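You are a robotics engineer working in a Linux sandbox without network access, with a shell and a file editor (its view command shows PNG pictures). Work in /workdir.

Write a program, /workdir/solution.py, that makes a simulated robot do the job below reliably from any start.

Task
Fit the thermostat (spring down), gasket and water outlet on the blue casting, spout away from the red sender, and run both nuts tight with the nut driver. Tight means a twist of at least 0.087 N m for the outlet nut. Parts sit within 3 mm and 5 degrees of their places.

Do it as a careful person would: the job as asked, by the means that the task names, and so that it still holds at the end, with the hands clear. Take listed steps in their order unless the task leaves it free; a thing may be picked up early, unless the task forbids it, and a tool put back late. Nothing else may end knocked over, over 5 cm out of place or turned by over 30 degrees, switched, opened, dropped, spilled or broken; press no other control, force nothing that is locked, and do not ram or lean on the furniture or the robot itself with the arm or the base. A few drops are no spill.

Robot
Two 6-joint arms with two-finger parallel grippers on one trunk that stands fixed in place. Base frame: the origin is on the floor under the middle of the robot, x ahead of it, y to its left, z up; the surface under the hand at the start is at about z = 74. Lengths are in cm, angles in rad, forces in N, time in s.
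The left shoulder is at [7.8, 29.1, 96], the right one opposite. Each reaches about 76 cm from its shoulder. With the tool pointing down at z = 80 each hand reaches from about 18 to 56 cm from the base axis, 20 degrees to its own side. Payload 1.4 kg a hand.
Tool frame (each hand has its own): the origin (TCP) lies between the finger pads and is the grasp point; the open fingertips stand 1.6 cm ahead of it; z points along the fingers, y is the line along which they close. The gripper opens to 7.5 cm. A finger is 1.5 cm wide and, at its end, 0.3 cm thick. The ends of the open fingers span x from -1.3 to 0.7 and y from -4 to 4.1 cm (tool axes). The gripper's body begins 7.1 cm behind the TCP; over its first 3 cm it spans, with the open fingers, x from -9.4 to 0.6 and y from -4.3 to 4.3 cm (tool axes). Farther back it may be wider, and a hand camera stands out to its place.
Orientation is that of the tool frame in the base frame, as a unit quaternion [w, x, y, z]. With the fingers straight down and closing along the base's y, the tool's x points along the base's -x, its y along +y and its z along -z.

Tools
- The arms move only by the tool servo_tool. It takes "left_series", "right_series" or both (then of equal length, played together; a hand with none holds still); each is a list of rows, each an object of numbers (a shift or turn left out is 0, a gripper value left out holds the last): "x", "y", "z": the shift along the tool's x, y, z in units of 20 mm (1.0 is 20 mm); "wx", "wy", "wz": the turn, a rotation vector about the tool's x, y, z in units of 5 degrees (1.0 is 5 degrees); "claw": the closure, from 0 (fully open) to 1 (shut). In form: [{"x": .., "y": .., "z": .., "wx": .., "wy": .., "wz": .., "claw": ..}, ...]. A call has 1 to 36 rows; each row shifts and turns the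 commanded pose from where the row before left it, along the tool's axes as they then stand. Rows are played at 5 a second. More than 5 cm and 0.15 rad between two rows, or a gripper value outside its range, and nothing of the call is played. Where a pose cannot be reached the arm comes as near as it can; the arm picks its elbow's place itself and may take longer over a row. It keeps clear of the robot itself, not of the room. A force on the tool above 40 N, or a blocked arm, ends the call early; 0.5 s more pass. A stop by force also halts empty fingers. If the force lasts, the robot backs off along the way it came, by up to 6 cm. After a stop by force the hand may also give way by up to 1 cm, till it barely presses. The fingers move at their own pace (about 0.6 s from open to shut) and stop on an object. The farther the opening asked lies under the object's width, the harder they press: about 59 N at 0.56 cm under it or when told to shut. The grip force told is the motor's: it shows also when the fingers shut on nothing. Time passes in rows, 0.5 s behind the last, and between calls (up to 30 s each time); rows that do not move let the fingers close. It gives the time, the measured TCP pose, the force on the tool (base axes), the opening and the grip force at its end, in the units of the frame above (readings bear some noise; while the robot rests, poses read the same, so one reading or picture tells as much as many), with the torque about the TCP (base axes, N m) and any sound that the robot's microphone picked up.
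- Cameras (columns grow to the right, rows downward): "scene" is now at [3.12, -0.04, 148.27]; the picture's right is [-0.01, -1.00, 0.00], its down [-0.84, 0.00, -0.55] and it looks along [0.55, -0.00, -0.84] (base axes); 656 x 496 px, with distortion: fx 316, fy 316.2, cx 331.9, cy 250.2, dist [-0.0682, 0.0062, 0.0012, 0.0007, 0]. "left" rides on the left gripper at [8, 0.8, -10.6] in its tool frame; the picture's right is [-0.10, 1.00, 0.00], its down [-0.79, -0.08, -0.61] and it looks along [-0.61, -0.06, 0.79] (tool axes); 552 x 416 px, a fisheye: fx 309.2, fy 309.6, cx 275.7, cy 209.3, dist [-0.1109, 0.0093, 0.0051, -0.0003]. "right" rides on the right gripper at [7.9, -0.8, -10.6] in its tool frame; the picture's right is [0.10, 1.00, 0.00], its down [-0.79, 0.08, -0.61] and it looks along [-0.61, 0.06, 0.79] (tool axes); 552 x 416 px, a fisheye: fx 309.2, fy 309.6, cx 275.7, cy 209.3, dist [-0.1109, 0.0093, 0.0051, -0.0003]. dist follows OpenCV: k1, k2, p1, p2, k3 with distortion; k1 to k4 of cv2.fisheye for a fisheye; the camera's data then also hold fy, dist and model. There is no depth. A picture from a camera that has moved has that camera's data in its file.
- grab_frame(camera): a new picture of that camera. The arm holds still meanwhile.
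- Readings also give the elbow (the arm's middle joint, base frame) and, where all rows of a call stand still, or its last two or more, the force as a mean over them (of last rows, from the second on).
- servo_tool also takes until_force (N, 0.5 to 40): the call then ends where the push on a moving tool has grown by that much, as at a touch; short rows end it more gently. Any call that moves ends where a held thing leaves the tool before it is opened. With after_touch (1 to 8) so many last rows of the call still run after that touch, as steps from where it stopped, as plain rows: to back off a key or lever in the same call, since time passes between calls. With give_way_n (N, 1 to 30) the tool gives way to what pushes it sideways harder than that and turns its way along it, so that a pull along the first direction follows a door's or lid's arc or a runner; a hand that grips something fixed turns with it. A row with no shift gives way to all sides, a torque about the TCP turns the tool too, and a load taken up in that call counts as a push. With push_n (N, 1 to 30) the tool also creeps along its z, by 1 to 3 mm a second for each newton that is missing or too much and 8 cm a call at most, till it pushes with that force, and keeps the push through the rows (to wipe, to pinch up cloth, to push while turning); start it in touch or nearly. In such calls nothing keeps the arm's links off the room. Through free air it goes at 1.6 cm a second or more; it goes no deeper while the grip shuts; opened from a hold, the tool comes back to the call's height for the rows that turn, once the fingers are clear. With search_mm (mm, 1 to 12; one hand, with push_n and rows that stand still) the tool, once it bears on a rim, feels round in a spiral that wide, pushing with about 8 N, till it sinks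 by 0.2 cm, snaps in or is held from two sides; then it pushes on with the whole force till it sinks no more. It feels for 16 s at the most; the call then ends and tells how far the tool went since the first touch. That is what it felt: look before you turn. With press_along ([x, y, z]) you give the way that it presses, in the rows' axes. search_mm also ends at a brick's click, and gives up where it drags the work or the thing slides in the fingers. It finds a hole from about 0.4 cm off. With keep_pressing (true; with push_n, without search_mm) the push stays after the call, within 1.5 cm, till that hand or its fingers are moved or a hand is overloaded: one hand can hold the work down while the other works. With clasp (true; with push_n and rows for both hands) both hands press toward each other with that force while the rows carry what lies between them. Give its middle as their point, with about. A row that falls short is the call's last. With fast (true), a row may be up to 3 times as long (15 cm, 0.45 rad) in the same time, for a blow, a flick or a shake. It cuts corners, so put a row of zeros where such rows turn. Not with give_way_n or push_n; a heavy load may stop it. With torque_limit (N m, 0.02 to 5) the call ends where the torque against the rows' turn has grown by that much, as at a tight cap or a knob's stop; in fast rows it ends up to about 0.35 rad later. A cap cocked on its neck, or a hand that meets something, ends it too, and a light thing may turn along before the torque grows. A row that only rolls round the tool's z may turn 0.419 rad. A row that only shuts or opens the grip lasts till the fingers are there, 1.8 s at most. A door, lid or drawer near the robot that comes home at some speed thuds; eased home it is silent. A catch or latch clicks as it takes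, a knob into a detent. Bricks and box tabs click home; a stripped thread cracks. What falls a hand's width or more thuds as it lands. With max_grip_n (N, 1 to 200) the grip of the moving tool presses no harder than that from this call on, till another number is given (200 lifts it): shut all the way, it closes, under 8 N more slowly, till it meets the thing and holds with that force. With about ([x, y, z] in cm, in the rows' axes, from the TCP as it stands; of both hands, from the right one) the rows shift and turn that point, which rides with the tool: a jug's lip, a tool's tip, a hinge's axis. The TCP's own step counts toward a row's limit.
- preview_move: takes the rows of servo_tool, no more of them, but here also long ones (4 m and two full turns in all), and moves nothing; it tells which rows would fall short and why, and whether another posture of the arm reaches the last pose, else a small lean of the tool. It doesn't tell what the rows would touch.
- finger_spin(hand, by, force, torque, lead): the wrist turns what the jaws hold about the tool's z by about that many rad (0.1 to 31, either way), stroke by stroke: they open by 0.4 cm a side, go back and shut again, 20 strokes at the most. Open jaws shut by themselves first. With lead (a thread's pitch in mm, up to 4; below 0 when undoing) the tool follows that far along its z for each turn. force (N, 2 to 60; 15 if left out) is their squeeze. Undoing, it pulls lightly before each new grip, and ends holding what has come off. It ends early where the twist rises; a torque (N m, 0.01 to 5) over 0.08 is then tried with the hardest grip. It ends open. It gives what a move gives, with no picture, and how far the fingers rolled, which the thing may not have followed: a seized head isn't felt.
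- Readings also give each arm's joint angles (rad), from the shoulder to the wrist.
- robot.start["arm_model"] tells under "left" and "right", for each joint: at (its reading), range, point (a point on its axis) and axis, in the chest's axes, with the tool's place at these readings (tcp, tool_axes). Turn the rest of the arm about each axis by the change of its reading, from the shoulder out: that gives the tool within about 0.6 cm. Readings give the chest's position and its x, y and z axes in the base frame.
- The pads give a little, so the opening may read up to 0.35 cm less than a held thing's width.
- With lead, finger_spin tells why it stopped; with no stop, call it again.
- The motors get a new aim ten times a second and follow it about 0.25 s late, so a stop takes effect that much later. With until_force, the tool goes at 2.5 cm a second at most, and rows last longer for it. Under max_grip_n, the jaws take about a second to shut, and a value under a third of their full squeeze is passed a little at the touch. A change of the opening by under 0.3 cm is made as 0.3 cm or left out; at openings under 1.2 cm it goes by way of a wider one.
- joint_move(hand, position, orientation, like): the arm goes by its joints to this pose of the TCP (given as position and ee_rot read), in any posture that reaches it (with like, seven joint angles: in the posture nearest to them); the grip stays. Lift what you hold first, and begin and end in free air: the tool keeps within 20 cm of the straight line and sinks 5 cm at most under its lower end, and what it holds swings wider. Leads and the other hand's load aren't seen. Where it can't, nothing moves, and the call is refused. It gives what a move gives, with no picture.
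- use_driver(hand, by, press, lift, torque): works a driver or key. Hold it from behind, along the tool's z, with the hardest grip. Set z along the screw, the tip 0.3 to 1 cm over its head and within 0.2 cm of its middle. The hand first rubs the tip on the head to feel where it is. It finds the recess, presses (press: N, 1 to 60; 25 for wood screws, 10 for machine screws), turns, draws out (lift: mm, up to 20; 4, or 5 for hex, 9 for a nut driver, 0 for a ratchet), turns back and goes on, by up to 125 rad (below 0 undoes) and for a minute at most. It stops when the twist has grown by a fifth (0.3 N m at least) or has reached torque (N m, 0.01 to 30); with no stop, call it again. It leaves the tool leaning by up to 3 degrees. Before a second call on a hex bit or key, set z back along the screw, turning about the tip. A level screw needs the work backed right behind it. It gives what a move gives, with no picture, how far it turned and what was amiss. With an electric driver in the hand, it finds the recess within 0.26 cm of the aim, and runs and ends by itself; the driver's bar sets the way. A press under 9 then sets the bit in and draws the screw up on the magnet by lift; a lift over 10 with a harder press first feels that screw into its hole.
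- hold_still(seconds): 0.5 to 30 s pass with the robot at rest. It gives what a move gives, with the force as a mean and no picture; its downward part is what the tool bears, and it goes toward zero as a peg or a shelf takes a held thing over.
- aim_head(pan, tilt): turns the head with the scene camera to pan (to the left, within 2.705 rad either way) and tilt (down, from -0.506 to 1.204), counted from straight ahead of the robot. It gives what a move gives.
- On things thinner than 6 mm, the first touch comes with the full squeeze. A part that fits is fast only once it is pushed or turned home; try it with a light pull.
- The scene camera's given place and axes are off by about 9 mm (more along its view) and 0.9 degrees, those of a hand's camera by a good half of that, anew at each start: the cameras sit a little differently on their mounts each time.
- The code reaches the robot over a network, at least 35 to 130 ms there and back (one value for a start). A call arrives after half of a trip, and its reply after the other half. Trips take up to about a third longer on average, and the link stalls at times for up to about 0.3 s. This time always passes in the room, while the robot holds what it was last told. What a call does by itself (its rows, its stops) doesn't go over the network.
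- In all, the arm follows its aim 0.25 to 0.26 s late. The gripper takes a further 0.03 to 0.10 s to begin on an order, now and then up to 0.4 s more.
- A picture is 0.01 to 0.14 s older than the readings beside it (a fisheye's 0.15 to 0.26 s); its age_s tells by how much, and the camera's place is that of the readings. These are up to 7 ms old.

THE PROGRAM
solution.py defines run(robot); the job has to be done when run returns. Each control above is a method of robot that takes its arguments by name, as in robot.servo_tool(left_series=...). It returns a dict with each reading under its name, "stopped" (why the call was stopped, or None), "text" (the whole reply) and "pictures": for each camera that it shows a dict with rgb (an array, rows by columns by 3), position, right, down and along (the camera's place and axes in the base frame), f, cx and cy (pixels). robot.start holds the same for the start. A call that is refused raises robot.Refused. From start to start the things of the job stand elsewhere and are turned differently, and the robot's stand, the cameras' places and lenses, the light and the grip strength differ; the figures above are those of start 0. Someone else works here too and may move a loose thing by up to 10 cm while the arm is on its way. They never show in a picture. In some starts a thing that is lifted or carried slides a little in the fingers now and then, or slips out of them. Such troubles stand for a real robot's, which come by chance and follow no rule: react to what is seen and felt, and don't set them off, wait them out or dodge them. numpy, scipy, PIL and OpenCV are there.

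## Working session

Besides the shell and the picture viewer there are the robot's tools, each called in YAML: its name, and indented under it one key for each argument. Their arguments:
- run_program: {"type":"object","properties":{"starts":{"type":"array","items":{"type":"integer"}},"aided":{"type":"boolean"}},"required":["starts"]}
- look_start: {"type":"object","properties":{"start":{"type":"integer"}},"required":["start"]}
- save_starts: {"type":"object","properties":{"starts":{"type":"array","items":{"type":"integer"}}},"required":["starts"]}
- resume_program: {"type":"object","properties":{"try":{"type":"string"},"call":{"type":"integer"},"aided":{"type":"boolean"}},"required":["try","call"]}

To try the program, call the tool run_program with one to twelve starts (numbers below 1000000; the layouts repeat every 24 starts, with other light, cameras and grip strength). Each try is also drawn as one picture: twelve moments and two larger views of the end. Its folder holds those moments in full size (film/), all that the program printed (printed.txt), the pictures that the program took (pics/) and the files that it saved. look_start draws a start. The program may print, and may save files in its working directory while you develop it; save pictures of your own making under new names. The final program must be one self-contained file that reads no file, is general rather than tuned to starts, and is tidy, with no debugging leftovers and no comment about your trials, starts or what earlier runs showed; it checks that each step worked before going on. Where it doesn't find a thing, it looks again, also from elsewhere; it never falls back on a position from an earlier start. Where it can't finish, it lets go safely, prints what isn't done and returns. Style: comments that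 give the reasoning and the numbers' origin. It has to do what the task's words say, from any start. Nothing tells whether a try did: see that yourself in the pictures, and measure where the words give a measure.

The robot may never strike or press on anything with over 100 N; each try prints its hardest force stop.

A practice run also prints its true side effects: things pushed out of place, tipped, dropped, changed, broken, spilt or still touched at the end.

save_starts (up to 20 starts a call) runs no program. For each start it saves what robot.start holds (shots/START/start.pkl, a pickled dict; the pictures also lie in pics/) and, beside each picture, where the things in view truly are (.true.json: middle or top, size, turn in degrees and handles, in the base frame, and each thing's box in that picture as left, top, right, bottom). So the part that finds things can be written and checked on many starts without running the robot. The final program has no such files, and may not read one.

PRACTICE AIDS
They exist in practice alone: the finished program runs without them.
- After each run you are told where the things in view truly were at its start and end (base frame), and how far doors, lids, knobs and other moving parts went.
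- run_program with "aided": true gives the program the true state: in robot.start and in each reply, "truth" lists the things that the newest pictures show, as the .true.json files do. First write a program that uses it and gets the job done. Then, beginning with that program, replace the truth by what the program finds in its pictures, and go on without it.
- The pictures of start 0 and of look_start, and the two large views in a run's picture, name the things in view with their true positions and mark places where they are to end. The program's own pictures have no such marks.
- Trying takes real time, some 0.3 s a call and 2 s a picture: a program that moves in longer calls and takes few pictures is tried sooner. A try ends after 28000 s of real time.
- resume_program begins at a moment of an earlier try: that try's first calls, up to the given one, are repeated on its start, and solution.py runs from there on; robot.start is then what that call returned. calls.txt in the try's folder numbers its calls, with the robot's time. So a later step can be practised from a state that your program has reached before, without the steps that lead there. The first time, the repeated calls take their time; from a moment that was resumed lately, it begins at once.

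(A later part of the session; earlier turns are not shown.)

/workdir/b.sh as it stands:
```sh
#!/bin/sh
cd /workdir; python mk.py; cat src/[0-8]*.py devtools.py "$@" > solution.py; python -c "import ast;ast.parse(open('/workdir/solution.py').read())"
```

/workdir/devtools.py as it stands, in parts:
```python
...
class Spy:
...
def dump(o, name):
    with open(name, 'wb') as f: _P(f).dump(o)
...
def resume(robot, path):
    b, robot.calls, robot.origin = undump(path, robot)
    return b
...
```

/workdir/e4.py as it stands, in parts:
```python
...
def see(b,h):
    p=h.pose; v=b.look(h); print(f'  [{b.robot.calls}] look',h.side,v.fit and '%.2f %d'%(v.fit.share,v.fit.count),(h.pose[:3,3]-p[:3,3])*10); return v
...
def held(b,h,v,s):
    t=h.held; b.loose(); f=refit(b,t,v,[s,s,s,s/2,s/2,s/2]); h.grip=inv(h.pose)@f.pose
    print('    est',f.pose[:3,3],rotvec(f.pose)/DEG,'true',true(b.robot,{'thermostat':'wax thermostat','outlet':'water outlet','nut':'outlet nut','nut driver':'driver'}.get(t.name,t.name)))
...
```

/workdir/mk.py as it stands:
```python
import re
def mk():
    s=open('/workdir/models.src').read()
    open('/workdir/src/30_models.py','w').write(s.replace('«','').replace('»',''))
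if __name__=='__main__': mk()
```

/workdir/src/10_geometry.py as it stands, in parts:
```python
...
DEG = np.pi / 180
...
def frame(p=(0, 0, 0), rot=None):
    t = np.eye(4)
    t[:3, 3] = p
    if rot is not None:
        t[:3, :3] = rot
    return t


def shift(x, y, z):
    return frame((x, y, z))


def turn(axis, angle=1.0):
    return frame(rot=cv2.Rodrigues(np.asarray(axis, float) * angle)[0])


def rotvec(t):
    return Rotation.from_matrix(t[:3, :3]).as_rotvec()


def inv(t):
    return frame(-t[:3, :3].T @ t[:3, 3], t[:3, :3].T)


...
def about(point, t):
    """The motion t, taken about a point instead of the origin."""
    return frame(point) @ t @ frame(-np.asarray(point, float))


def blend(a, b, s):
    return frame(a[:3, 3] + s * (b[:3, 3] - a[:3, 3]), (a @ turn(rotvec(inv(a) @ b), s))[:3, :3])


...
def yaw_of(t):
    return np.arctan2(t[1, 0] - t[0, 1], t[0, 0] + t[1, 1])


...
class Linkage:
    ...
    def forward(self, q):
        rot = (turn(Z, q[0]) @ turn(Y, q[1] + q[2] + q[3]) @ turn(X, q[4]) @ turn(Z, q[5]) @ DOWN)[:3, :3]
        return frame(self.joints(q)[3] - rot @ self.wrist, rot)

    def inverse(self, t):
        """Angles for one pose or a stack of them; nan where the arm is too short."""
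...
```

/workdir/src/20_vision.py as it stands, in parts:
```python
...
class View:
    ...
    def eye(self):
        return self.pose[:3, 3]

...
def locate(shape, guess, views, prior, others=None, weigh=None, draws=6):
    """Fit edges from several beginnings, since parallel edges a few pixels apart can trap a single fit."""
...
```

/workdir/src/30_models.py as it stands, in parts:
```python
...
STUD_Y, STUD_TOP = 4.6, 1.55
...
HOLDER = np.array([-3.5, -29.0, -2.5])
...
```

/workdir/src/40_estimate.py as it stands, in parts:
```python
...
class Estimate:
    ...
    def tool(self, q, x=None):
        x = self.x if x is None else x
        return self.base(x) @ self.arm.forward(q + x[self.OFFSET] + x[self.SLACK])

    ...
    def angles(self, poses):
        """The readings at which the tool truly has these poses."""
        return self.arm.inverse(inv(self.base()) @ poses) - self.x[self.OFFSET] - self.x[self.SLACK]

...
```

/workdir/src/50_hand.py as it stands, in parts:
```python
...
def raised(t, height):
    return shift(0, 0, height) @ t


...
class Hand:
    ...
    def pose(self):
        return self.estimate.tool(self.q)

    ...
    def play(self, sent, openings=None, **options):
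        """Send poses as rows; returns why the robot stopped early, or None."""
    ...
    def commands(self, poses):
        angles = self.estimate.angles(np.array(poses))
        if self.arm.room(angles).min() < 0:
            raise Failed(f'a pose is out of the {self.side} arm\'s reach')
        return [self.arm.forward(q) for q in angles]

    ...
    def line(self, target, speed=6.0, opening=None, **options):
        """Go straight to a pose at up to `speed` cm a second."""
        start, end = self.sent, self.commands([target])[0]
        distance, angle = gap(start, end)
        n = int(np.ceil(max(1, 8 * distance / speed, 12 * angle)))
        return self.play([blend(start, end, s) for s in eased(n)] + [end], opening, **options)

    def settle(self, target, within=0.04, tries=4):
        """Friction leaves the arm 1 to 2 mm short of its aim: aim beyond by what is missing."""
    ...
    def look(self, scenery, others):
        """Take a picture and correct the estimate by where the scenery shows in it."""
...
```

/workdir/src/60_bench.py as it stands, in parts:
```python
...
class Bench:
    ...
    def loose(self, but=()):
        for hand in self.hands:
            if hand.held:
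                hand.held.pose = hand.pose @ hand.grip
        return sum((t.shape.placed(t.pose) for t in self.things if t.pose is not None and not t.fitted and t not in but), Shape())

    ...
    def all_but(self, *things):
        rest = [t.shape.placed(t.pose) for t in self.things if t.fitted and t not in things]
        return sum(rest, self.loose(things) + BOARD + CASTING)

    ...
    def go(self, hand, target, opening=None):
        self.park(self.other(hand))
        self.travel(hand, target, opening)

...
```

```bash
cd /workdir; cat runs/016*/printed.txt | cut -c1-200 | grep -v -e "look " -e "nut driver 0" | sed 's/true \[.*//' | tail -90
```

```text
8.622247045811015
   hi t=214.3 [-1.81 45.25 49.56] [-0.08  0.87 10.17] F [-0.8  0.1  1.3] T [-0.04  0.07  0.02] read-sent [-1.21  0.46  1.49]
    est [-0.16  4.42  4.72] [-0.52  0.69 10.38] 
   == hi [([0.0, 4.6, 1.9], -50.0, 0, 82.4), ([0.1, 4.4, 9.7], -82.0, 2, 85.7)]
   over t=216.8 [-6.28 45.22 26.27] [ 0.47 -7.87 10.27] F [ 4.1  4.  -1.4] T [-0.03  0.09  0.04] read-sent [-1.76 -0.23 -3.41]
    est [-0.63  4.41  2.44] [ 0.29 -7.8  10.21] 
   == over [([0.0, 4.6, 1.9], -50.0, 0, 82.4), ([-1.0, 4.2, 7.4], -82.0, 7, 83.3)]
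   touch t=219.1 [-3.4  46.02 20.19] [ 0.7  -8.58 10.15] F [-0.4 -0.4  2.2] T [-0.11  0.11  0.02] read-sent [0.14 0.28 2.91]
   drag t=221.1 [ 0.96 44.56 19.8 ] [-0.1  -8.48 10.23] F [-7.8 -6.   2.5] T [-0.02  0.12 -0.04] read-sent [-2.46 -1.33  2.49]
    est [-0.12  4.71  2.05] [ 0.1  -8.16 10.46] 
   == drag [([0.0, 4.6, 1.9], -50.0, 0, 82.4), ([-0.7, 4.6, 7.1], -81.0, 8, 83.0)]
   in t=225.9 [ 1.92 47.44 19.82] [ 0.02 -0.56 10.28] F [-0.7  1.7  9. ] T [-0.14  0.45  0.05] read-sent [ 1.48  1.78 10.05]
    est [0.09 4.77 2.09] [ 0.01 -0.95 10.03] 
   == in [([0.0, 4.6, 1.9], -50.0, 0, 82.4), ([0.1, 4.7, 7.1], -82.0, 1, 83.2)]
   over t=230.0 [-4.74 45.85 27.06] [ 0.41 -8.08 10.34] F [ 4.9  5.1 -2.5] T [-0.01  0.05  0.06] read-sent [-0.82  0.92 -2.12]
    est [-0.48  4.36  2.5 ] [ 0.05 -8.09  9.98] 
   == over [([0.0, 4.6, 1.9], -50.0, 0, 82.4), ([-1.0, 4.2, 7.5], -81.0, 6, 83.4)]
   touch t=232.3 [-2.93 46.76 20.43] [ 0.6  -8.88  9.99] F [-0.5 -0.7  2.5] T [-0.06  0.08  0.02] read-sent [0.24 1.17 3.13]
   drag t=234.2 [ 2.5  45.33 19.99] [ 0.31 -8.95  9.84] F [-6.  -5.8  1.1] T [ 0.04  0.11 -0.03] read-sent [-1.45 -1.06  2.61]
    est [0.05 4.74 2.06] [ 0.44 -8.5  10.16] 
   == drag [([0.0, 4.6, 1.9], -50.0, 0, 82.4), ([-0.6, 4.6, 7.1], -81.0, 7, 83.0)]
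   in t=239.1 [ 2.9  47.26 19.26] [-0.07 -0.96 10.07] F [-1.8  2.1  8.7] T [-0.14  0.45  0.05] read-sent [1.98 1.54 9.57]
    est [0.17 4.78 2.09] [-0.1  -1.44  9.98] 
   == in [([0.0, 4.6, 1.9], -50.0, 0, 82.4), ([0.1, 4.7, 7.1], -81.0, 1, 83.2)]
   over t=243.2 [-5.18 46.34 26.98] [ 0.46 -8.02 10.19] F [ 0.2  0.2 -1.4] T [-0.01  0.11  0.08] read-sent [-1.29  1.34 -2.17]
    est [-0.51  4.42  2.5 ] [ 0.27 -7.82  9.85] 
   == over [([0.0, 4.6, 1.9], -50.0, 0, 82.4), ([-1.0, 4.2, 7.5], -81.0, 5, 83.4)]
   touch t=245.5 [-3.37 47.41 20.62] [ 0.65 -8.91 10.29] F [0.1 0.1 2.9] T [-0.01  0.13  0.05] read-sent [-0.26  1.77  3.3 ]
   drag t=247.5 [ 2.63 46.87 21.17] [ 0.16 -9.01 10.27] F [-7.2 -5.4  2.5] T [ 0.05  0.1  -0.03] read-sent [-1.42  0.67  3.8 ]
    est [0.09 4.93 2.21] [ 0.17 -8.34 10.64] 
   == drag [([0.0, 4.6, 1.9], -50.0, 0, 82.4), ([-0.6, 4.8, 7.2], -81.0, 7, 83.1)]
   in t=252.5 [ 3.56 47.5  19.44] [-0.11 -0.87 10.15] F [-1.9  2.2  8.1] T [-0.17  0.47  0.02] read-sent [ 2.63  1.88 10.06]
    est [0.28 4.69 2.19] [-0.29 -0.97 10.34] 
   == in [([0.1, 4.6, 1.9], -50.0, 0, 82.4), ([0.1, 4.7, 7.1], -81.0, 1, 83.2)]
   over t=256.6 [-6.16 45.83 26.47] [ 0.31 -8.03 10.05] F [ 4.2  5.1 -2.1] T [-0.03  0.06  0.04] read-sent [-2.07  0.93 -2.07]
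    est [-0.59  4.36  2.49] [ 0.07 -7.81  9.93] 
   == over [([0.1, 4.6, 1.9], -50.0, 0, 82.4), ([-1.3, 4.2, 7.4], -81.0, 6, 83.3)]
   touch t=258.9 [-2.71 47.97 21.36] [ 0.86 -9.15  9.89] F [-2.8 -3.3  3.7] T [-0.06  0.14  0.02] read-sent [0.17 2.06 4.01]
   drag t=260.8 [ 4.18 46.96 21.54] [ 0.42 -9.41  9.77] F [-8.5 -6.3  4.9] T [ 0.    0.24 -0.04] read-sent [-0.22  0.47  4.21]
    est [0.18 4.89 2.36] [  0.84 -10.14  10.09] 
   == drag [([0.1, 4.6, 1.9], -50.0, 0, 82.4), ([-0.7, 4.7, 7.2], -81.0, 8, 83.1)]
   in t=265.7 [ 8.26 51.68 22.3 ] [ 0.77 -2.13  9.32] F [2.2 2.5 6. ] T [-0.12  0.18  0.04] read-sent [ 6.02  4.62 13.5 ]
    est [0.82 5.09 2.32] [ 0.73 -2.2   9.34] 
   == in [([0.1, 4.6, 1.9], -50.0, 0, 82.4), ([0.7, 5.0, 7.2], -82.0, 0, 83.3)]
   over t=269.2 [-0.27 45.23 30.4 ] [-0.43 -0.06  9.88] F [ 0.  -0.6 -1.1] T [-0.04 -0.01 -0.02] read-sent [-0.36 -0.29  2.24]
    est [-0.17  4.46  2.88] [-0.58 -0.3   9.87] 
   == over [([0.1, 4.6, 1.9], -50.0, 0, 82.4), ([-0.1, 4.5, 7.8], -81.0, 3, 83.8)]
   settled t=271.7 [-0.57 45.87 25.5 ] [ 0.02  0.26 10.04] F [-3.6 -4.4 -0.1] T [-0.08  0.06  0.01] read-sent [-1.75 -0.3   1.82]
   search t=289.4 [ 7.75 53.97 21.23] [ 3.36 -4.22  9.09] F [-2.4 -3.9  4.8] T [ 0.07 -0.09  0.1 ] read-sent [ 1.55  3.1  -2.98]
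    est [0.8  5.49 2.38] [ 3.38 -4.44  9.39] 
   == search [([0.1, 4.6, 1.9], -51.0, 0, 82.4), ([0.5, 5.2, 7.3], -82.0, 3, 83.2)]
time_s: 289.4
left_position: [24.91, 41.93, 97.97]
left_ee_rot: [0.0, -0.247, 0.969, -0.004]
left_ft_force: [-0.4, -0.7, -0.5]
left_mean force: [0.13, -0.03, -0.02]
left_torque: [0.0, 0.0, -0.02]
left , tilt: [0.002, 1.0]
  resync [-0.1  0.   0.1] 292.6
   over t=294.2 [-3.45 44.9  25.84] [-0.25  0.62  9.38] F [-4.1 -4.9 -0.7] T [0.03 0.   0.05] read-sent [-2.67 -0.75 -2.28]
    est [-0.45  4.27  2.45] [-0.43  0.89  9.41] 
   == over [([0.1, 4.6, 1.9], -51.0, 0, 82.4), ([-0.3, 4.3, 7.4], -82.0, 4, 83.4)]
   settled t=296.6 [-0.13 45.98 26.5 ] [-0.11  0.03  8.75] F [ 0.2 -0.7  0.9] T [-0.05  0.08  0.02] read-sent [-3.   -0.44 -1.55]
   search t=314.8 [11.13 50.92 21.75] [ 3.48 -4.4   7.31] F [-3.1 -4.4  3.8] T [ 0.12 -0.09  0.08] read-sent [ 3.3  -0.54 -6.95]
    est [1.04 5.26 2.38] [ 3.78 -4.51  7.5 ] 
   == search [([0.1, 4.6, 1.9], -52.0, 0, 82.4), ([0.7, 4.9, 7.3], -84.0, 4, 83.2)]
time_s: 314.8
left_position: [24.91, 41.93, 97.97]
left_ee_rot: [0.0, -0.247, 0.969, -0.004]
left_ft_force: [0.4, 0.0, 0.2]
left_mean force: [0.04, 0.01, 0.06]
left_torque: [0.01, -0.02, -0.04]
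left_o , tilt: [0.002, 1.0]
  resync [-0.2  0.  -0.1] 318.0
   over t=319.6 [-3.36 43.77 26.69] [-0.67  0.76  8.55] F [-2.6 -1.8  0. ] T [0.   0.07 0.07] read-sent [-2.46 -1.36 -1.45]
    est [-0.41  4.15  2.55] [-1.01  0.94  8.5 ] 
   == over [([0.1, 4.6, 1.9], -52.0, 0, 82.4), ([-0.3, 4.2, 7.5], -83.0, 4, 83.4)]
   settled t=322.4 [ 0.31 46.26 26.06] [-0.04  0.07  7.97] F [-2.6 -3.7 -0.3] T [-0.02  0.1   0.06] read-sent [-2.26 -0.5  -1.32]
   search t=340.4 [10.   50.67 21.6 ] [ 3.97 -4.25  6.24] F [-0.1  0.1  5.6] T [0.06 0.01 0.11] read-sent [ 2.64 -1.5  -6.42]
    est [0.94 5.22 2.39] [ 4.27 -4.44  6.52] 
   == search [([0.1, 4.6, 1.9], -52.0, 0, 82.4), ([0.6, 4.8, 7.3], -85.0, 4, 83.2)]
time_s: 340.4
left_position: [24.9, 41.93, 97.97]
left_ee_rot: [0.0, -0.247, 0.969, -0.004]
left_ft_force: [0.2, 0.0, 0.3]
left_mean force: [0.05, 0.02, -0.06]
left_torque: [-0.03, -0.01, -0.03]
left_ , tilt: [0.002, 1.0]
  resync [ 0.  -0.2  0.1] 343.7
```

```bash
cd /workdir && ls runs/016_start2/pics | grep png | tr '\n' ' '; python -c "
import cv2,numpy as np,glob
o=[]
for f in sorted(glob.glob('runs/016_start2/pics/*right.png'))[2:10]:
    im=cv2.imread(f)[::-1,::-1][270:390,200:320].astype(float)
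    im=cv2.resize((255*np.clip(im/230,0,1)**.7).astype(np.uint8),(420,420),interpolation=cv2.INTER_CUBIC); cv2.putText(im,f[-13:-4],(5,20),0,.6,(255,255,255),2); o.append(im)
cv2.imwrite('v/a.png',np.vstack([np.hstack(o[:4]),np.hstack(o[4:])]))"
```

```text
156_right.png 158_right.png 160_right.png 164_right.png 166_right.png 169_right.png 173_right.png 175_right.png 178_right.png 182_right.png 184_right.png 187_right.png 191_right.png 193_right.png 196_right.png 201_right.png 205_right.png 210_right.png 214_right.png 219_right.png 
```

View /workdir/v/a.png

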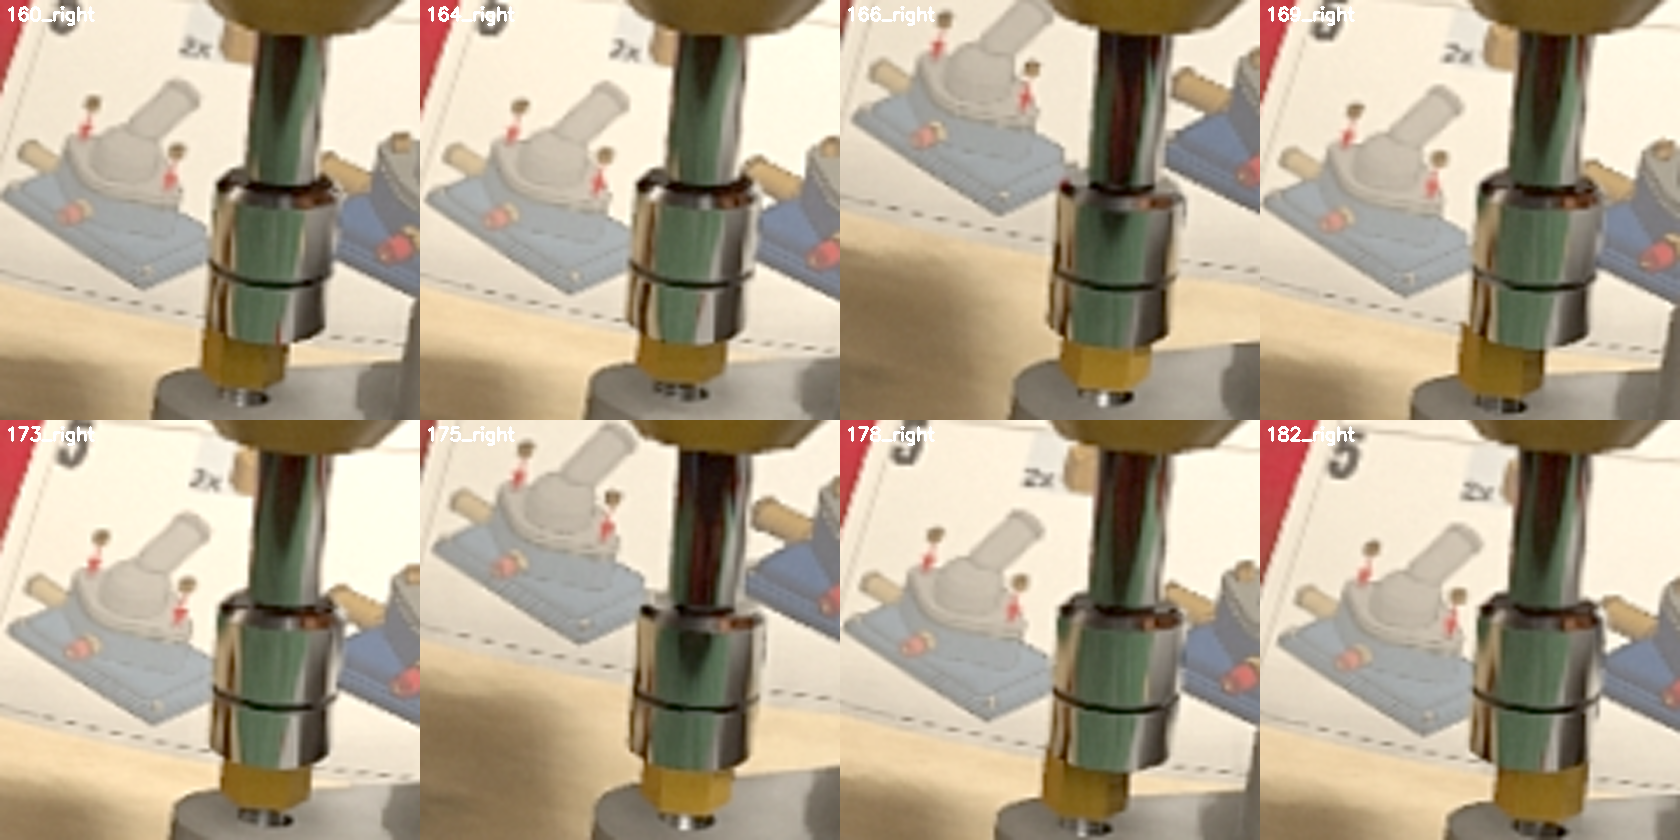

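```bash
cd /workdir && head -c 600 runs/016_start2/calls.txt; cat > x.py <<'EOF'
def jac(arm,q):
    T=arm.forward(q); return np.stack([np.r_[(arm.forward(q+1e-5*d)[:3,3]-T[:3,3])*1e3,rotvec(arm.forward(q+1e-5*d)@inv(T))*1e5] for d in np.eye(6)],1)
def run(robot):
    robot=Spy(robot); b=resume(robot,'/workdir/runs/013_start2/ck_driver.pkl'); h=b.hands[1]
    log=[]
    def rep(tag):
        dq=h.q-h.arm.inverse(h.sent); tau=jac(h.arm,h.q).T@np.r_[h.reply['right_mean force'],h.torque]; log.append((h.q,dq,tau))
        print('%-6s'%tag,'dq',dq/DEG,'tau',tau,'F',h.force,'T',h.torque)
    def H(c): return c@inv(h.grip)
    def to(c,tag): 
        s=h.sent; e=h.commands([H(c)])[0]; h.play([blend(s,e,u) for u in (.25,.5,.75,1,1,1,1)]); rep(tag)
    # back into the holder, which holds the socket on all sides
    g=h.pose@h.grip; g=frame(HOLDER*[1,1,0]+[0,0,-5.5])@turn(Z,yaw_of(g))
    to(raised(g,3.4),'over'); h.settle(H(raised(g,3.3)),tries=3); to(raised(g,2.2),'in'); to(raised(g,.3),'in')
    held(b,h,see(b,h),.1)
    for z in (-.4,-.8,-1.2,-1.6,-1.2,-.8,-.4,0,.4): to(raised(g,z),'z%.1f'%z)
    for ax in (X,Y):
        for d in (.4,.8,1.2,.6,0,-.4,-.8,-1.2,-.6,0): to(frame(ax*d+.5*Z)@g,'%s%.1f'%('xy'[ax is Y],d))
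    dump(log,'log.pkl')
EOF
./b.sh e4.py x.py
```

```text
1 3.5 s servo_tool
2 6.6 s servo_tool
3 7.7 s aim_head
4 7.8 s grab_frame
5 11.6 s servo_tool
6 11.6 s grab_frame
7 14.9 s servo_tool
8 14.9 s grab_frame
9 19.3 s servo_tool
10 23.3 s servo_tool
11 23.4 s grab_frame
12 26.6 s servo_tool
13 26.7 s grab_frame
14 31.6 s servo_tool
15 36.7 s servo_tool
16 36.8 s grab_frame
17 38.8 s servo_tool
18 38.9 s grab_frame
19 40.7 s servo_tool
20 41.6 s servo_tool
21 42.6 s servo_tool
22 43.6 s servo_tool
23 44.5 s servo_tool
24 46.7 s servo_tool
25 48.5 s servo_tool
26 48.5 s grab_frame
27 51.7 s servo_tool
28 51.7 s grab_frame
29 54.1 s servo_tool
30 54.
```

resume_program:
  try: "013_start2"
  call: 126
  aided: true

```text
start 2: the program ran to its end; ended at 276 s after 36 calls; force stops 0; side effects: th driver is still touched; picture: runs/017_start2/film.png
truly, at the start (base frame, cm): brass wax thermostat middle [35.2, -0.1, 75.8], turned 169.0 degrees; outlet gasket middle [56.0, 24.0, 76.4], turned -90.0 degrees; water outlet middle [59.9, -16.4, 79.2], turned -99.0 degrees; outlet nut middle [37.6, 5.0, 74.4], turned 54.0 degrees; outlet nut middle [40.8, -15.0, 75.9], turned 28.0 degrees; stubby nut driver middle [46.0, -27.0, 80.4], turned -90.0 degrees; water jacket casting middle [48.7, 3.0, 79.0], turned -90.0 degrees; thermostat parts board middle [54.5, 2.0, 76.2], turned -90.0 degrees
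truly, at the end (base frame, cm): outlet gasket middle [49.6, 2.0, 81.1], turned -90.0 degrees; water outlet middle [50.9, 2.0, 84.9], turned -90.0 degrees; outlet nut middle [49.5, 6.6, 82.9], turned -50.0 degrees; outlet nut middle [40.7, -15.0, 75.9], turned 28.0 degrees; stubby nut driver middle [47.9, -27.4, 82.4], turned -89.0 degrees; water jacket casting middle [48.6, 3.0, 79.0], turned -90.0 degrees; thermostat parts board middle [54.4, 2.0, 76.2], turned -90.0 degrees; thermostat leaflet middle [81.0, 2.0, 87.3], turned -90.0 degrees
[-0.01 -0.31 -0.03]
x0.8   dq [ 0.03 -0.5  -0.16 -3.   -0.22 -0.05] tau [-0.16 -0.94 -0.58 -0.49 -0.13 -0.  ] F [-0.4 -0.4  2.1] T [-0.02 -0.29 -0.07]
x1.2   dq [ 0.01 -0.5   0.02 -2.4  -0.12  0.  ] tau [-0.06 -0.65 -0.13 -0.25 -0.08  0.03] F [-1.9 -0.6  1.7] T [-0.03 -0.25 -0.02]
x0.6   dq [-0.09 -0.1  -0.73 -2.7  -0.12  0.  ] tau [ 0.07  0.31 -2.16 -0.9   0.05 -0.03] F [ 7.5  1.3 -3.7] T [-0.03 -0.16 -0.05]
x0.0   dq [ 0.03 -0.09 -0.65 -4.06 -0.1   0.09] tau [-0.44  0.54 -2.5  -1.03 -0.09  0.09] F [ 9.8 -0.8 -4.3] T [-0.02 -0.31  0.06]
x-0.4  dq [-0.04 -0.36 -0.7  -4.39 -0.02  0.02] tau [-0.3  -0.1  -2.67 -1.16 -0.05  0.06] F [ 9.7  0.3 -3. ] T [-0.01 -0.28  0.05]
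x-0.8  dq [ 0.02 -0.38 -0.56 -5.16 -0.19  0.1 ] tau [-0.32 -0.15 -3.   -1.31 -0.08  0.01] F [ 9.   0.  -3.1] T [ 0.   -0.35 -0.02]
x-1.2  dq [-0.08 -0.17 -0.87 -5.21 -0.12  0.17] tau [-0.15 -0.59 -3.24 -1.48 -0.02  0.01] F [ 8.9  0.5 -2.5] T [ 0.   -0.39  0.  ]
x-0.6  dq [ 0.06 -0.64 -0.56 -4.11 -0.21  0.02] tau [-0.27 -1.4  -1.45 -0.93 -0.13  0.05] F [ 1.4 -1.1  2.4] T [ 0.   -0.34  0.02]
x0.0   dq [-0.02 -0.4  -0.3  -3.51 -0.36 -0.03] tau [ 0.05 -1.04 -0.97 -0.69 -0.03 -0.02] F [-0.2 -0.2  1. ] T [-0.01 -0.35 -0.05]
y0.4   dq [-0.2  -0.61 -0.37 -3.06 -0.37  0.3 ] tau [-0.62 -0.08 -2.24 -1.02 -0.2   0.12] F [ 8.8 -0.8 -2.5] T [-0.05 -0.28  0.04]
y0.8   dq [-0.15 -0.59 -0.35 -3.13 -0.88  0.69] tau [-0.97 -0.16 -0.77 -0.47 -0.41  0.19] F [ 2.4 -2.5 -0.2] T [-0.09 -0.32  0.03]
y1.2   dq [-0.08 -0.65 -0.53 -2.72 -1.06  0.72] tau [-1.14 -0.29 -0.85 -0.52 -0.5   0.25] F [ 3.  -2.1 -0.7] T [-0.13 -0.33  0.04]
y0.6   dq [ 0.04 -0.53 -0.61 -2.78 -0.59  0.17] tau [ 0.25 -0.47 -1.83 -0.91  0.06 -0.  ] F [4.7 1.5 0.1] T [-0.08 -0.27 -0.06]
y0.0   dq [ 0.02 -0.42 -0.64 -2.83  0.51 -0.34] tau [ 0.51 -0.77 -2.27 -1.08  0.19 -0.12] F [5.9 1.6 0.1] T [ 0.02 -0.17 -0.08]
y-0.4  dq [ 0.15 -0.48 -0.8  -2.51  0.61 -0.81] tau [ 0.73 -0.45 -2.21 -1.05  0.32 -0.12] F [ 6.   2.4 -0.6] T [ 0.04 -0.24 -0.02]
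y-0.8  dq [ 0.09 -0.38 -0.59 -2.98  0.66 -1.06] tau [ 0.78 -0.76 -2.39 -1.16  0.36 -0.18] F [ 6.1  2.8 -0.7] T [ 0.1  -0.24 -0.02]
y-1.2  dq [-0.13 -0.19 -0.72 -2.86  0.53 -0.66] tau [ 0.6  -1.33 -1.5  -0.89  0.26 -0.14] F [1.8 2.4 2.2] T [ 0.08 -0.23 -0.02]
y-0.6  dq [-0.37 -0.36 -0.49 -3.07  0.41 -0.06] tau [-0.53  0.27 -1.88 -0.83 -0.12  0.02] F [ 7.2 -0.7 -3.4] T [ 0.07 -0.27  0.05]
y0.0   dq [-0.46 -0.46 -0.57 -2.73 -0.34  0.47] tau [-0.98 -0.11 -0.75 -0.45 -0.39  0.12] F [ 1.7 -1.2 -0.4] T [-0.02 -0.31  0.01]
```

```bash
cd /workdir; cat runs/017*/printed.txt | cut -c1-200
```

```text
over   dq [ 0.02 -0.01 -0.52  1.48  0.23 -0.16] tau [-0.11 -0.6  -0.33 -0.12 -0.08  0.01] F [-0.4 -0.2  1.5] T [-0.02  0.08 -0.03]
in     dq [-0.02 -0.54 -0.13 -0.79  0.18  0.02] tau [-0.15 -1.64 -0.3  -0.17 -0.09  0.01] F [-3.1 -0.1  4.6] T [0.02 0.11 0.  ]
in     dq [ 0.08 -0.88 -0.54 -4.74 -0.2   0.02] tau [-0.16 -4.53 -2.63 -1.51 -0.14  0.05] F [-3.2 -1.  13.3] T [-0.01  0.32  0.01]
  [133] look right 0.95 240 [ 1.33 -0.21  3.52]
    nut driver 0.72 149 [-0.91 -0.39  0.06] [-0.35  0.96  0.25] sd [0.51 0.13 0.11]
    est [ -0.74 -28.83  -2.44] [-0.07 -5.91  2.78] true [(array([ -1.2, -28.8,   2.4]), -90.0, 5)]
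z-0.4  dq [-0.08 -0.44 -0.48 -6.27 -0.18  0.3 ] tau [ 0.14 -2.29 -3.56 -1.86  0.01 -0.  ] F [6.  0.8 2.4] T [-0.04 -0.37 -0.05]
z-0.8  dq [-0.07 -0.61 -0.58 -5.7  -0.2   0.27] tau [ 0.19 -2.23 -3.27 -1.73  0.01  0.05] F [5.2 0.  3.3] T [-0.09 -0.34 -0.03]
z-1.2  dq [-0.26 -0.45 -0.6  -5.83  0.    0.2 ] tau [ 0.19 -2.35 -3.32 -1.74  0.01  0.  ] F [ 5.3 -0.1  2.9] T [-0.06 -0.28 -0.06]
z-1.6  dq [-0.22 -0.61 -0.68 -5.55 -0.13  0.24] tau [ 0.15 -2.17 -2.96 -1.63 -0.01  0.04] F [4.2 0.9 2.2] T [-0.08 -0.39 -0.04]
z-1.2  dq [-0.11 -0.07 -0.71 -5.69 -0.06  0.2 ] tau [-0.02  0.46 -2.45 -0.93  0.03  0.01] F [ 9.3  0.2 -5. ] T [-0.03 -0.41 -0.01]
z-0.8  dq [-0.01 -0.02 -0.55 -5.47 -0.14  0.11] tau [ 0.01  0.37 -2.08 -0.84  0.04  0.06] F [ 7.3  0.2 -4.8] T [-0.06 -0.39  0.03]
z-0.4  dq [-0.06 -0.1  -0.45 -5.47 -0.1   0.13] tau [-0.04  0.43 -1.84 -0.76  0.02 -0.02] F [ 7.4  0.5 -4.4] T [ 0.01 -0.39 -0.02]
z0.0   dq [-0.09 -0.15 -0.63 -4.8   0.03  0.05] tau [-0.06  0.77 -1.7  -0.72  0.01  0.02] F [ 8.5 -0.1 -4.7] T [-0.03 -0.47  0.  ]
z0.4   dq [-0.05 -0.11 -0.49 -4.7  -0.1   0.07] tau [-0.17  0.88 -1.83 -0.78 -0.03  0.03] F [ 8.1  0.2 -6.3] T [-0.03 -0.47 -0.01]
x0.4   dq [ 0.08 -0.47 -0.22 -3.92 -0.13  0.05] tau [-0.49 -0.47 -1.15 -0.66 -0.21  0.04] F [ 3.1 -0.5  0.2] T [-0.01 -0.31 -0.03]
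x0.8   dq [ 0.03 -0.5  -0.16 -3.   -0.22 -0.05] tau [-0.16 -0.94 -0.58 -0.49 -0.13 -0.  ] F [-0.4 -0.4  2.1] T [-0.02 -0.29 -0.07]
x1.2   dq [ 0.01 -0.5   0.02 -2.4  -0.12  0.  ] tau [-0.06 -0.65 -0.13 -0.25 -0.08  0.03] F [-1.9 -0.6  1.7] T [-0.03 -0.25 -0.02]
x0.6   dq [-0.09 -0.1  -0.73 -2.7  -0.12  0.  ] tau [ 0.07  0.31 -2.16 -0.9   0.05 -0.03] F [ 7.5  1.3 -3.7] T [-0.03 -0.16 -0.05]
x0.0   dq [ 0.03 -0.09 -0.65 -4.06 -0.1   0.09] tau [-0.44  0.54 -2.5  -1.03 -0.09  0.09] F [ 9.8 -0.8 -4.3] T [-0.02 -0.31  0.06]
x-0.4  dq [-0.04 -0.36 -0.7  -4.39 -0.02  0.02] tau [-0.3  -0.1  -2.67 -1.16 -0.05  0.06] F [ 9.7  0.3 -3. ] T [-0.01 -0.28  0.05]
x-0.8  dq [ 0.02 -0.38 -0.56 -5.16 -0.19  0.1 ] tau [-0.32 -0.15 -3.   -1.31 -0.08  0.01] F [ 9.   0.  -3.1] T [ 0.   -0.35 -0.02]
x-1.2  dq [-0.08 -0.17 -0.87 -5.21 -0.12  0.17] tau [-0.15 -0.59 -3.24 -1.48 -0.02  0.01] F [ 8.9  0.5 -2.5] T [ 0.   -0.39  0.  ]
x-0.6  dq [ 0.06 -0.64 -0.56 -4.11 -0.21  0.02] tau [-0.27 -1.4  -1.45 -0.93 -0.13  0.05] F [ 1.4 -1.1  2.4] T [ 0.   -0.34  0.02]
x0.0   dq [-0.02 -0.4  -0.3  -3.51 -0.36 -0.03] tau [ 0.05 -1.04 -0.97 -0.69 -0.03 -0.02] F [-0.2 -0.2  1. ] T [-0.01 -0.35 -0.05]
y0.4   dq [-0.2  -0.61 -0.37 -3.06 -0.37  0.3 ] tau [-0.62 -0.08 -2.24 -1.02 -0.2   0.12] F [ 8.8 -0.8 -2.5] T [-0.05 -0.28  0.04]
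y0.8   dq [-0.15 -0.59 -0.35 -3.13 -0.88  0.69] tau [-0.97 -0.16 -0.77 -0.47 -0.41  0.19] F [ 2.4 -2.5 -0.2] T [-0.09 -0.32  0.03]
y1.2   dq [-0.08 -0.65 -0.53 -2.72 -1.06  0.72] tau [-1.14 -0.29 -0.85 -0.52 -0.5   0.25] F [ 3.  -2.1 -0.7] T [-0.13 -0.33  0.04]
y0.6   dq [ 0.04 -0.53 -0.61 -2.78 -0.59  0.17] tau [ 0.25 -0.47 -1.83 -0.91  0.06 -0.  ] F [4.7 1.5 0.1] T [-0.08 -0.27 -0.06]
y0.0   dq [ 0.02 -0.42 -0.64 -2.83  0.51 -0.34] tau [ 0.51 -0.77 -2.27 -1.08  0.19 -0.12] F [5.9 1.6 0.1] T [ 0.02 -0.17 -0.08]
y-0.4  dq [ 0.15 -0.48 -0.8  -2.51  0.61 -0.81] tau [ 0.73 -0.45 -2.21 -1.05  0.32 -0.12] F [ 6.   2.4 -0.6] T [ 0.04 -0.24 -0.02]
y-0.8  dq [ 0.09 -0.38 -0.59 -2.98  0.66 -1.06] tau [ 0.78 -0.76 -2.39 -1.16  0.36 -0.18] F [ 6.1  2.8 -0.7] T [ 0.1  -0.24 -0.02]
y-1.2  dq [-0.13 -0.19 -0.72 -2.86  0.53 -0.66] tau [ 0.6  -1.33 -1.5  -0.89  0.26 -0.14] F [1.8 2.4 2.2] T [ 0.08 -0.23 -0.02]
y-0.6  dq [-0.37 -0.36 -0.49 -3.07  0.41 -0.06] tau [-0.53  0.27 -1.88 -0.83 -0.12  0.02] F [ 7.2 -0.7 -3.4] T [ 0.07 -0.27  0.05]
y0.0   dq [-0.46 -0.46 -0.57 -2.73 -0.34  0.47] tau [-0.98 -0.11 -0.75 -0.45 -0.39  0.12] F [ 1.7 -1.2 -0.4] T [-0.02 -0.31  0.01]
```

```bash
cd /workdir && cat > x.py <<'EOF'
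def nuts(robot): return [((np.array(k['centre'])-robot.origin).round(1).tolist(),k['yaw'],k['tilt'],k['foot_top_z'][0]) for k in robot.truth if 'nut' in k['name'] and abs(k['centre'][1]-6.6)<2]
K=np.array([300,290,280,16,28,15.])
def aim(h,c,f):
    q=h.estimate.angles(c@inv(h.grip)); p=(h.estimate.tool(q)@h.grip)[:3,3]
    J=np.stack([((h.estimate.tool(q+1e-5*d)@h.grip)[:3,3]-p)*1e3 for d in np.eye(6)])
    return h.arm.forward(q+J@f/K)
def run(robot):
    robot=Spy(robot); b=resume(robot,'/workdir/runs/013_start2/ck_driver.pkl'); h=b.hands[1]; t=h.held; nut=b.nuts[0]
    def head(c): T=c@inv(h.grip); return np.arctan2(T[1,2],T[0,2])
    TOP=2.3
    def aligned():
        yaw=(nuts(robot)[0][1]+90 if nuts(robot) else 40)*DEG
        return min([shift(0,STUD_Y,TOP)@turn(Z,yaw+30*DEG+k*60*DEG) for k in range(6)],key=lambda c:abs(head(c)/DEG-30))
    def H(c): return c@inv(h.grip)
    def path(*keys):
        P=[]; a=h.sent
        for c,f,n in keys: e=aim(h,c,np.array(f,float)); P+=[blend(a,e,s) for s in np.arange(1,n+1)/n]; a=e
        h.play(P+P[-1:])
    def tell(tag):
        v=b.look(h); b.loose(); f=locate(t.shape,t.pose,[v],[.03]*3+[.015]*3,b.all_but(t)); h.grip=inv(h.pose)@f.pose
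        print('%-6s'%tag,f.pose[:3,3],rotvec(f.pose)/DEG,'F',h.force,'T',h.torque,'dq',(h.q-h.arm.inverse(h.sent))/DEG,nuts(robot))
    goal=aligned()
    b.go(h,H(raised(goal,2.5))); tell('hi'); O=np.zeros(3)
    for k in range(3):
        goal=aligned(); u=-np.array([np.cos(head(goal)),np.sin(head(goal)),0]); v=np.cross(Z,u)
        def T(d,z,a,tw=0): return frame(d*u+z*Z)@about(goal[:3,3],turn(v,a*DEG))@goal@turn(Z,tw*DEG)
        h.line(H(T(.2,.7,9)),3); tell('over')
        path((T(.2,-.4,9),O,5),(T(.2,-.4,9),-2*Z,3),(T(0,-.3,9),-2*Z-2*u,5)); tell('drag')
        path((T(0,-.3,0),-3*Z-1*u,8)); tell('up')
        path((T(0,-.3,0),-5*Z,3),(T(0,-.3,0,-12),-5*Z,4),(T(0,-.3,0,12),-5*Z,6),(T(0,-.3,0,0),-5*Z,4)); tell('twist')
        path((T(0,-.6,0),-5*Z,3),(T(0,-.6,0,-40),-5*Z,10),(T(0,-.6,0,0),-5*Z,10)); tell('twist2')
        path((T(0,-.6,0),O,3)); h.line(H(raised(goal,.8)),3); print()
EOF
./b.sh e4.py x.py
```

```text
(no output)
```

resume_program:
  try: "013_start2"
  call: 126
  aided: true

```text
start 2: the program crashed; ended at 229 s after 10 calls; force stops 0; side effects: th driver is still touched; th outlet does not stay where it was left; th gasket does not stay where it was left; th stat does not stay where it was left; picture: runs/018_start2/film.png
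truly, at the start (base frame, cm): brass wax thermostat middle [35.2, -0.1, 75.8], turned 169.0 degrees; outlet gasket middle [56.0, 24.0, 76.4], turned -90.0 degrees; water outlet middle [59.9, -16.4, 79.2], turned -99.0 degrees; outlet nut middle [37.6, 5.0, 74.4], turned 54.0 degrees; outlet nut middle [40.8, -15.0, 75.9], turned 28.0 degrees; stubby nut driver middle [46.0, -27.0, 80.4], turned -90.0 degrees; water jacket casting middle [48.7, 3.0, 79.0], turned -90.0 degrees; thermostat parts board middle [54.5, 2.0, 76.2], turned -90.0 degrees
truly, at the end (base frame, cm): outlet gasket middle [49.6, 2.0, 81.2], turned -90.0 degrees; water outlet middle [51.0, 1.9, 85.0], turned -90.0 degrees; outlet nut middle [49.5, 6.6, 82.9], turned -51.0 degrees; stubby nut driver middle [49.6, 6.6, 88.1], turned -82.0 degrees; water jacket casting middle [48.7, 3.0, 79.0], turned -90.0 degrees; thermostat parts board middle [54.5, 2.0, 76.2], turned -90.0 degrees; thermostat leaflet middle [81.0, 2.0, 87.3], turned -90.0 degrees
7, 83.5)]
drag   [-0.18  4.69  2.11] [ 0.67 -8.43 10.29] F [-2.7 -2.7 -1.1] T [-0.02 -0.07 -0.05] dq [ 0.02 -0.6   0.36  0.11  0.26 -0.13] [([0.0, 4.6, 1.9], -50.0, 0, 82.4), ([-0.8, 4.5, 7.1], -82.0, 8, 83.0)]
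up     [-0.27  4.63  2.23] [-0.01 -0.18 10.04] F [-5.3 -4.6  1.1] T [ 0.08 -0.12 -0.02] dq [ 0.15 -0.57 -0.2  -0.27  0.01 -0.2 ] [([0.0, 4.6, 1.9], -50.0, 0, 82.4), ([-0.1, 4.6, 7.2], -82.0, 0, 83.3)]
twist  [-0.14  4.72  2.14] [ 0.34 -0.37 10.43] F [-3.5 -4.6  3.9] T [0.1  0.   0.08] dq [ 0.14 -1.06  0.56 -3.27  0.06  0.15] [([0.0, 4.6, 1.9], -51.0, 0, 82.4), ([0.1, 4.6, 7.1], -82.0, 0, 83.2)]
  r = _umath_linalg.det(a, signature=signature)
Traceback (most recent call last):
  File "solution.py", line 1170, in run
    path((T(0,-.6,0),-5*Z,3),(T(0,-.6,0,-40),-5*Z,10),(T(0,-.6,0,0),-5*Z,10)); tell('twist2')
    ~~~~^^^^^^^^^^^^^^^^^^^^^^^^^^^^^^^^^^^^^^^^^^^^^^^^^^^^^^^^^^^^^^^^^^^^^
  File "solution.py", line 1156, in path
    for c,f,n in keys: e=aim(h,c,np.array(f,float)); P+=[blend(a,e,s) for s in np.arange(1,n+1)/n]; a=e
                                                         ~~~~~^^^^^^^
  File "solution.py", line 66, in blend
    return frame(a[:3, 3] + s * (b[:3, 3] - a[:3, 3]), (a @ turn(rotvec(inv(a) @ b), s))[:3, :3])
                                                                 ~~~~~~^^^^^^^^^^^^
  File "solution.py", line 40, in rotvec
    return Rotation.from_matrix(t[:3, :3]).as_rotvec()
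           ~~~~~~~~~~~~~~~~~~~~^^^^^^^^^^^
  File "scipy/spatial/transform/_rotation.pyx", line 1159, in scipy.spatial.transform._rotation.Rotation.from_matrix
numpy.linalg.LinAlgError: SVD did not converge
```

```bash
cd /workdir; cat runs/018*/printed.txt | cut -c1-260
```

```text
hi     [-0.09  4.38  4.61] [-0.58  0.78 10.75] F [0.8 2.  1.2] T [-0.05  0.08  0.02] dq [-0.02 -0.2  -0.47  1.32  0.54 -0.2 ] [([0.0, 4.6, 1.9], -50.0, 0, 82.4), ([0.0, 4.4, 9.6], -82.0, 2, 85.6)]
over   [-0.59  4.49  2.62] [ 0.67 -7.74 10.04] F [ 4.2  4.5 -1.5] T [-0.02  0.08  0.03] dq [-0.02 -0.03 -0.23  1.41  0.75 -0.54] [([0.0, 4.6, 1.9], -50.0, 0, 82.4), ([-1.0, 4.3, 7.6], -82.0, 7, 83.5)]
drag   [-0.18  4.69  2.11] [ 0.67 -8.43 10.29] F [-2.7 -2.7 -1.1] T [-0.02 -0.07 -0.05] dq [ 0.02 -0.6   0.36  0.11  0.26 -0.13] [([0.0, 4.6, 1.9], -50.0, 0, 82.4), ([-0.8, 4.5, 7.1], -82.0, 8, 83.0)]
up     [-0.27  4.63  2.23] [-0.01 -0.18 10.04] F [-5.3 -4.6  1.1] T [ 0.08 -0.12 -0.02] dq [ 0.15 -0.57 -0.2  -0.27  0.01 -0.2 ] [([0.0, 4.6, 1.9], -50.0, 0, 82.4), ([-0.1, 4.6, 7.2], -82.0, 0, 83.3)]
twist  [-0.14  4.72  2.14] [ 0.34 -0.37 10.43] F [-3.5 -4.6  3.9] T [0.1  0.   0.08] dq [ 0.14 -1.06  0.56 -3.27  0.06  0.15] [([0.0, 4.6, 1.9], -51.0, 0, 82.4), ([0.1, 4.6, 7.1], -82.0, 0, 83.2)]
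numpy/linalg/_linalg.py:2431: RuntimeWarning: invalid value encountered in det
  r = _umath_linalg.det(a, signature=signature)
Traceback (most recent call last):
  File "solution.py", line 1170, in run
    path((T(0,-.6,0),-5*Z,3),(T(0,-.6,0,-40),-5*Z,10),(T(0,-.6,0,0),-5*Z,10)); tell('twist2')
    ~~~~^^^^^^^^^^^^^^^^^^^^^^^^^^^^^^^^^^^^^^^^^^^^^^^^^^^^^^^^^^^^^^^^^^^^^
  File "solution.py", line 1156, in path
    for c,f,n in keys: e=aim(h,c,np.array(f,float)); P+=[blend(a,e,s) for s in np.arange(1,n+1)/n]; a=e
                                                         ~~~~~^^^^^^^
  File "solution.py", line 66, in blend
    return frame(a[:3, 3] + s * (b[:3, 3] - a[:3, 3]), (a @ turn(rotvec(inv(a) @ b), s))[:3, :3])
                                                                 ~~~~~~^^^^^^^^^^^^
  File "solution.py", line 40, in rotvec
    return Rotation.from_matrix(t[:3, :3]).as_rotvec()
           ~~~~~~~~~~~~~~~~~~~~^^^^^^^^^^^
  File "scipy/spatial/transform/_rotation.pyx", line 1159, in scipy.spatial.transform._rotation.Rotation.from_matrix
numpy.linalg.LinAlgError: SVD did not converge
```

```bash
cd /workdir && python - <<'EOF'
s=open('x.py').read()
i=s.index("    goal=aligned()\n    b.go")
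s=s[:i]+'''    goal=aligned()@turn(Z,30*DEG)
    b.go(h,H(raised(goal,2.5))); tell('hi'); O=np.zeros(3)
    for k in range(2):
        u=-np.array([np.cos(head(goal)),np.sin(head(goal)),0]); v=np.cross(Z,u)
        def T(d,z,a,tw=0): return frame(d*u+z*Z)@about(goal[:3,3],turn(v,a*DEG))@goal@turn(Z,tw*DEG)
        h.line(H(T(.3,.7,9)),3); tell('over')
        path((T(.3,-.5,9),O,5),(T(.3,-.5,9),-2*Z,3),(T(0,-.4,9),-2*Z-2*u,5)); tell('drag')
        path((T(0,-.4,0),-3*Z-1*u,8)); tell('up')
        for tw in (-10,-20,-30,-40,-20,0,20):
            path((T(0,-.4,0,tw),-5*Z,5)); tell('tw%d'%tw)
        path((T(0,-.6,0,20),O,3)); h.line(H(T(0,1,0,20)),3); print()
'''
open('x.py','w').write(s)
EOF
./b.sh e4.py x.py
```

```text
(no output)
```

resume_program:
  try: "013_start2"
  call: 126
  aided: true

```text
start 2: the program ran to its end; ended at 274 s after 46 calls; force stops 0; side effects: th driver is still touched; picture: runs/019_start2/film.png
truly, at the start (base frame, cm): brass wax thermostat middle [35.2, -0.1, 75.8], turned 169.0 degrees; outlet gasket middle [56.0, 24.0, 76.4], turned -90.0 degrees; water outlet middle [59.9, -16.4, 79.2], turned -99.0 degrees; outlet nut middle [37.6, 5.0, 74.4], turned 54.0 degrees; outlet nut middle [40.8, -15.0, 75.9], turned 28.0 degrees; stubby nut driver middle [46.0, -27.0, 80.4], turned -90.0 degrees; water jacket casting middle [48.7, 3.0, 79.0], turned -90.0 degrees; thermostat parts board middle [54.5, 2.0, 76.2], turned -90.0 degrees
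truly, at the end (base frame, cm): outlet gasket middle [49.6, 2.0, 81.1], turned -90.0 degrees; water outlet middle [50.9, 2.0, 84.9], turned -89.0 degrees; outlet nut middle [49.5, 6.6, 82.9], turned -33.0 degrees; stubby nut driver middle [49.2, 6.4, 88.7], turned -32.0 degrees; water jacket casting middle [48.7, 3.0, 79.0], turned -90.0 degrees; thermostat parts board middle [54.5, 2.0, 76.2], turned -90.0 degrees; thermostat leaflet middle [81.0, 2.0, 87.3], turned -90.0 degrees
07 -0.2  -0.17 -2.89 -0.67 -0.8 ] [([0.0, 4.6, 1.9], -73.0, 0, 82.4), ([0.1, 4.6, 6.4], -72.0, 1, 82.5)]
tw0    [-0.1   4.61  1.52] [-0.36 -0.49 39.72] F [ 8.6  5.7 -2.3] T [ 0.2  -0.29 -0.05] dq [ 0.08 -0.39  0.48 -4.18 -0.6  -0.25] [([0.0, 4.6, 1.9], -53.0, 0, 82.4), ([0.0, 4.6, 6.4], -52.0, 0, 82.5)]
tw20   [-0.04  4.53  1.92] [-0.04 -0.24 59.98] F [-3.8 -0.3 -1.2] T [ 0.16 -0.25 -0.1 ] dq [-0.01 -0.78  0.52 -3.72 -0.26  0.08] [([0.0, 4.6, 1.9], -33.0, 0, 82.4), ([0.0, 4.6, 6.8], -32.0, 0, 82.9)]

over   [-0.57  3.9   2.48] [ 2.67 -7.45 39.9 ] F [ 3.9  2.9 -1.4] T [-0.05  0.04  0.05] dq [-0.03 -0.23  0.3   0.97  0.39 -0.04] [([0.0, 4.6, 1.9], -33.0, 0, 82.4), ([-1.0, 3.5, 7.3], -52.0, 7, 83.3)]
drag   [-0.05  4.56  2.21] [ 2.7  -8.94 39.84] F [-2.7 -2.6  1.4] T [-0.03  0.05  0.04] dq [ 0.07 -0.68  0.42 -0.03 -0.18  0.01] [([0.0, 4.6, 1.9], -33.0, 0, 82.4), ([-0.6, 4.1, 7.1], -52.0, 9, 83.0)]
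up     [-0.03  4.58  2.24] [-0.35 -0.87 39.94] F [-5.8 -3.9  2.9] T [-0.05  0.    0.  ] dq [ 0.23 -0.93  0.58 -1.5  -0.45  0.24] [([0.0, 4.6, 1.9], -33.0, 0, 82.4), ([0.0, 4.6, 7.1], -52.0, 0, 83.2)]
tw-10  [-0.05  4.58  2.24] [-0.07 -0.7  30.45] F [-4.5 -4.9  6. ] T [0.   0.08 0.07] dq [ 0.15 -1.19  0.31 -3.35 -0.1   0.35] [([0.0, 4.6, 1.9], -41.0, 0, 82.4), ([0.0, 4.6, 7.1], -61.0, 0, 83.2)]
tw-20  [-0.05  4.6   2.25] [-0.02 -0.66 20.69] F [-6.3 -5.   6.4] T [-0.02  0.06  0.07] dq [ 0.14 -1.2   0.23 -3.26 -0.44  0.51] [([0.0, 4.6, 1.9], -51.0, 0, 82.4), ([0.0, 4.6, 7.1], -72.0, 0, 83.2)]
tw-30  [-0.06  4.62  2.24] [-0.03 -0.16 10.47] F [-5.  -5.6  5.7] T [0.03 0.05 0.05] dq [ 0.09 -1.21  0.32 -3.06 -0.51  0.5 ] [([0.0, 4.6, 1.9], -60.0, 0, 82.4), ([0.0, 4.6, 7.1], -82.0, 0, 83.2)]
tw-40  [-0.05  4.63  2.23] [-0.03 -0.29  0.08] F [-1.5 -1.8  7.9] T [0.01 0.13 0.09] dq [ 0.23 -1.32  0.54 -2.95 -0.9   0.5 ] [([0.0, 4.6, 1.9], -70.0, 0, 82.4), ([0.0, 4.6, 7.1], -92.0, 0, 83.2)]
tw-20  [-0.04  4.61  2.22] [-0.05 -0.82 19.29] F [-3.3 -1.3  6.5] T [-0.01  0.06 -0.07] dq [ 0.28 -1.04  0.08 -3.13 -1.46 -0.35] [([0.0, 4.6, 1.9], -52.0, 0, 82.4), ([0.0, 4.6, 7.1], -73.0, 0, 83.2)]
tw0    [-0.02  4.59  2.21] [-0.08 -0.71 39.43] F [-2.4 -0.3  7.5] T [-0.16  0.14 -0.14] dq [ 0.18 -1.33  0.75 -4.25 -0.71 -0.22] [([0.0, 4.6, 1.9], -34.0, 0, 82.4), ([0.0, 4.6, 7.1], -53.0, 0, 83.2)]
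tw20   [-0.03  4.55  1.79] [-0.13 -1.   59.84] F [-3.3 -1.3 -0.9] T [ 0.21 -0.24 -0.07] dq [ 0.02 -1.14  1.22 -4.66 -0.38  0.14] [([0.0, 4.6, 1.9], -33.0, 0, 82.4), ([0.0, 4.6, 6.7], -33.0, 1, 82.8)]
```

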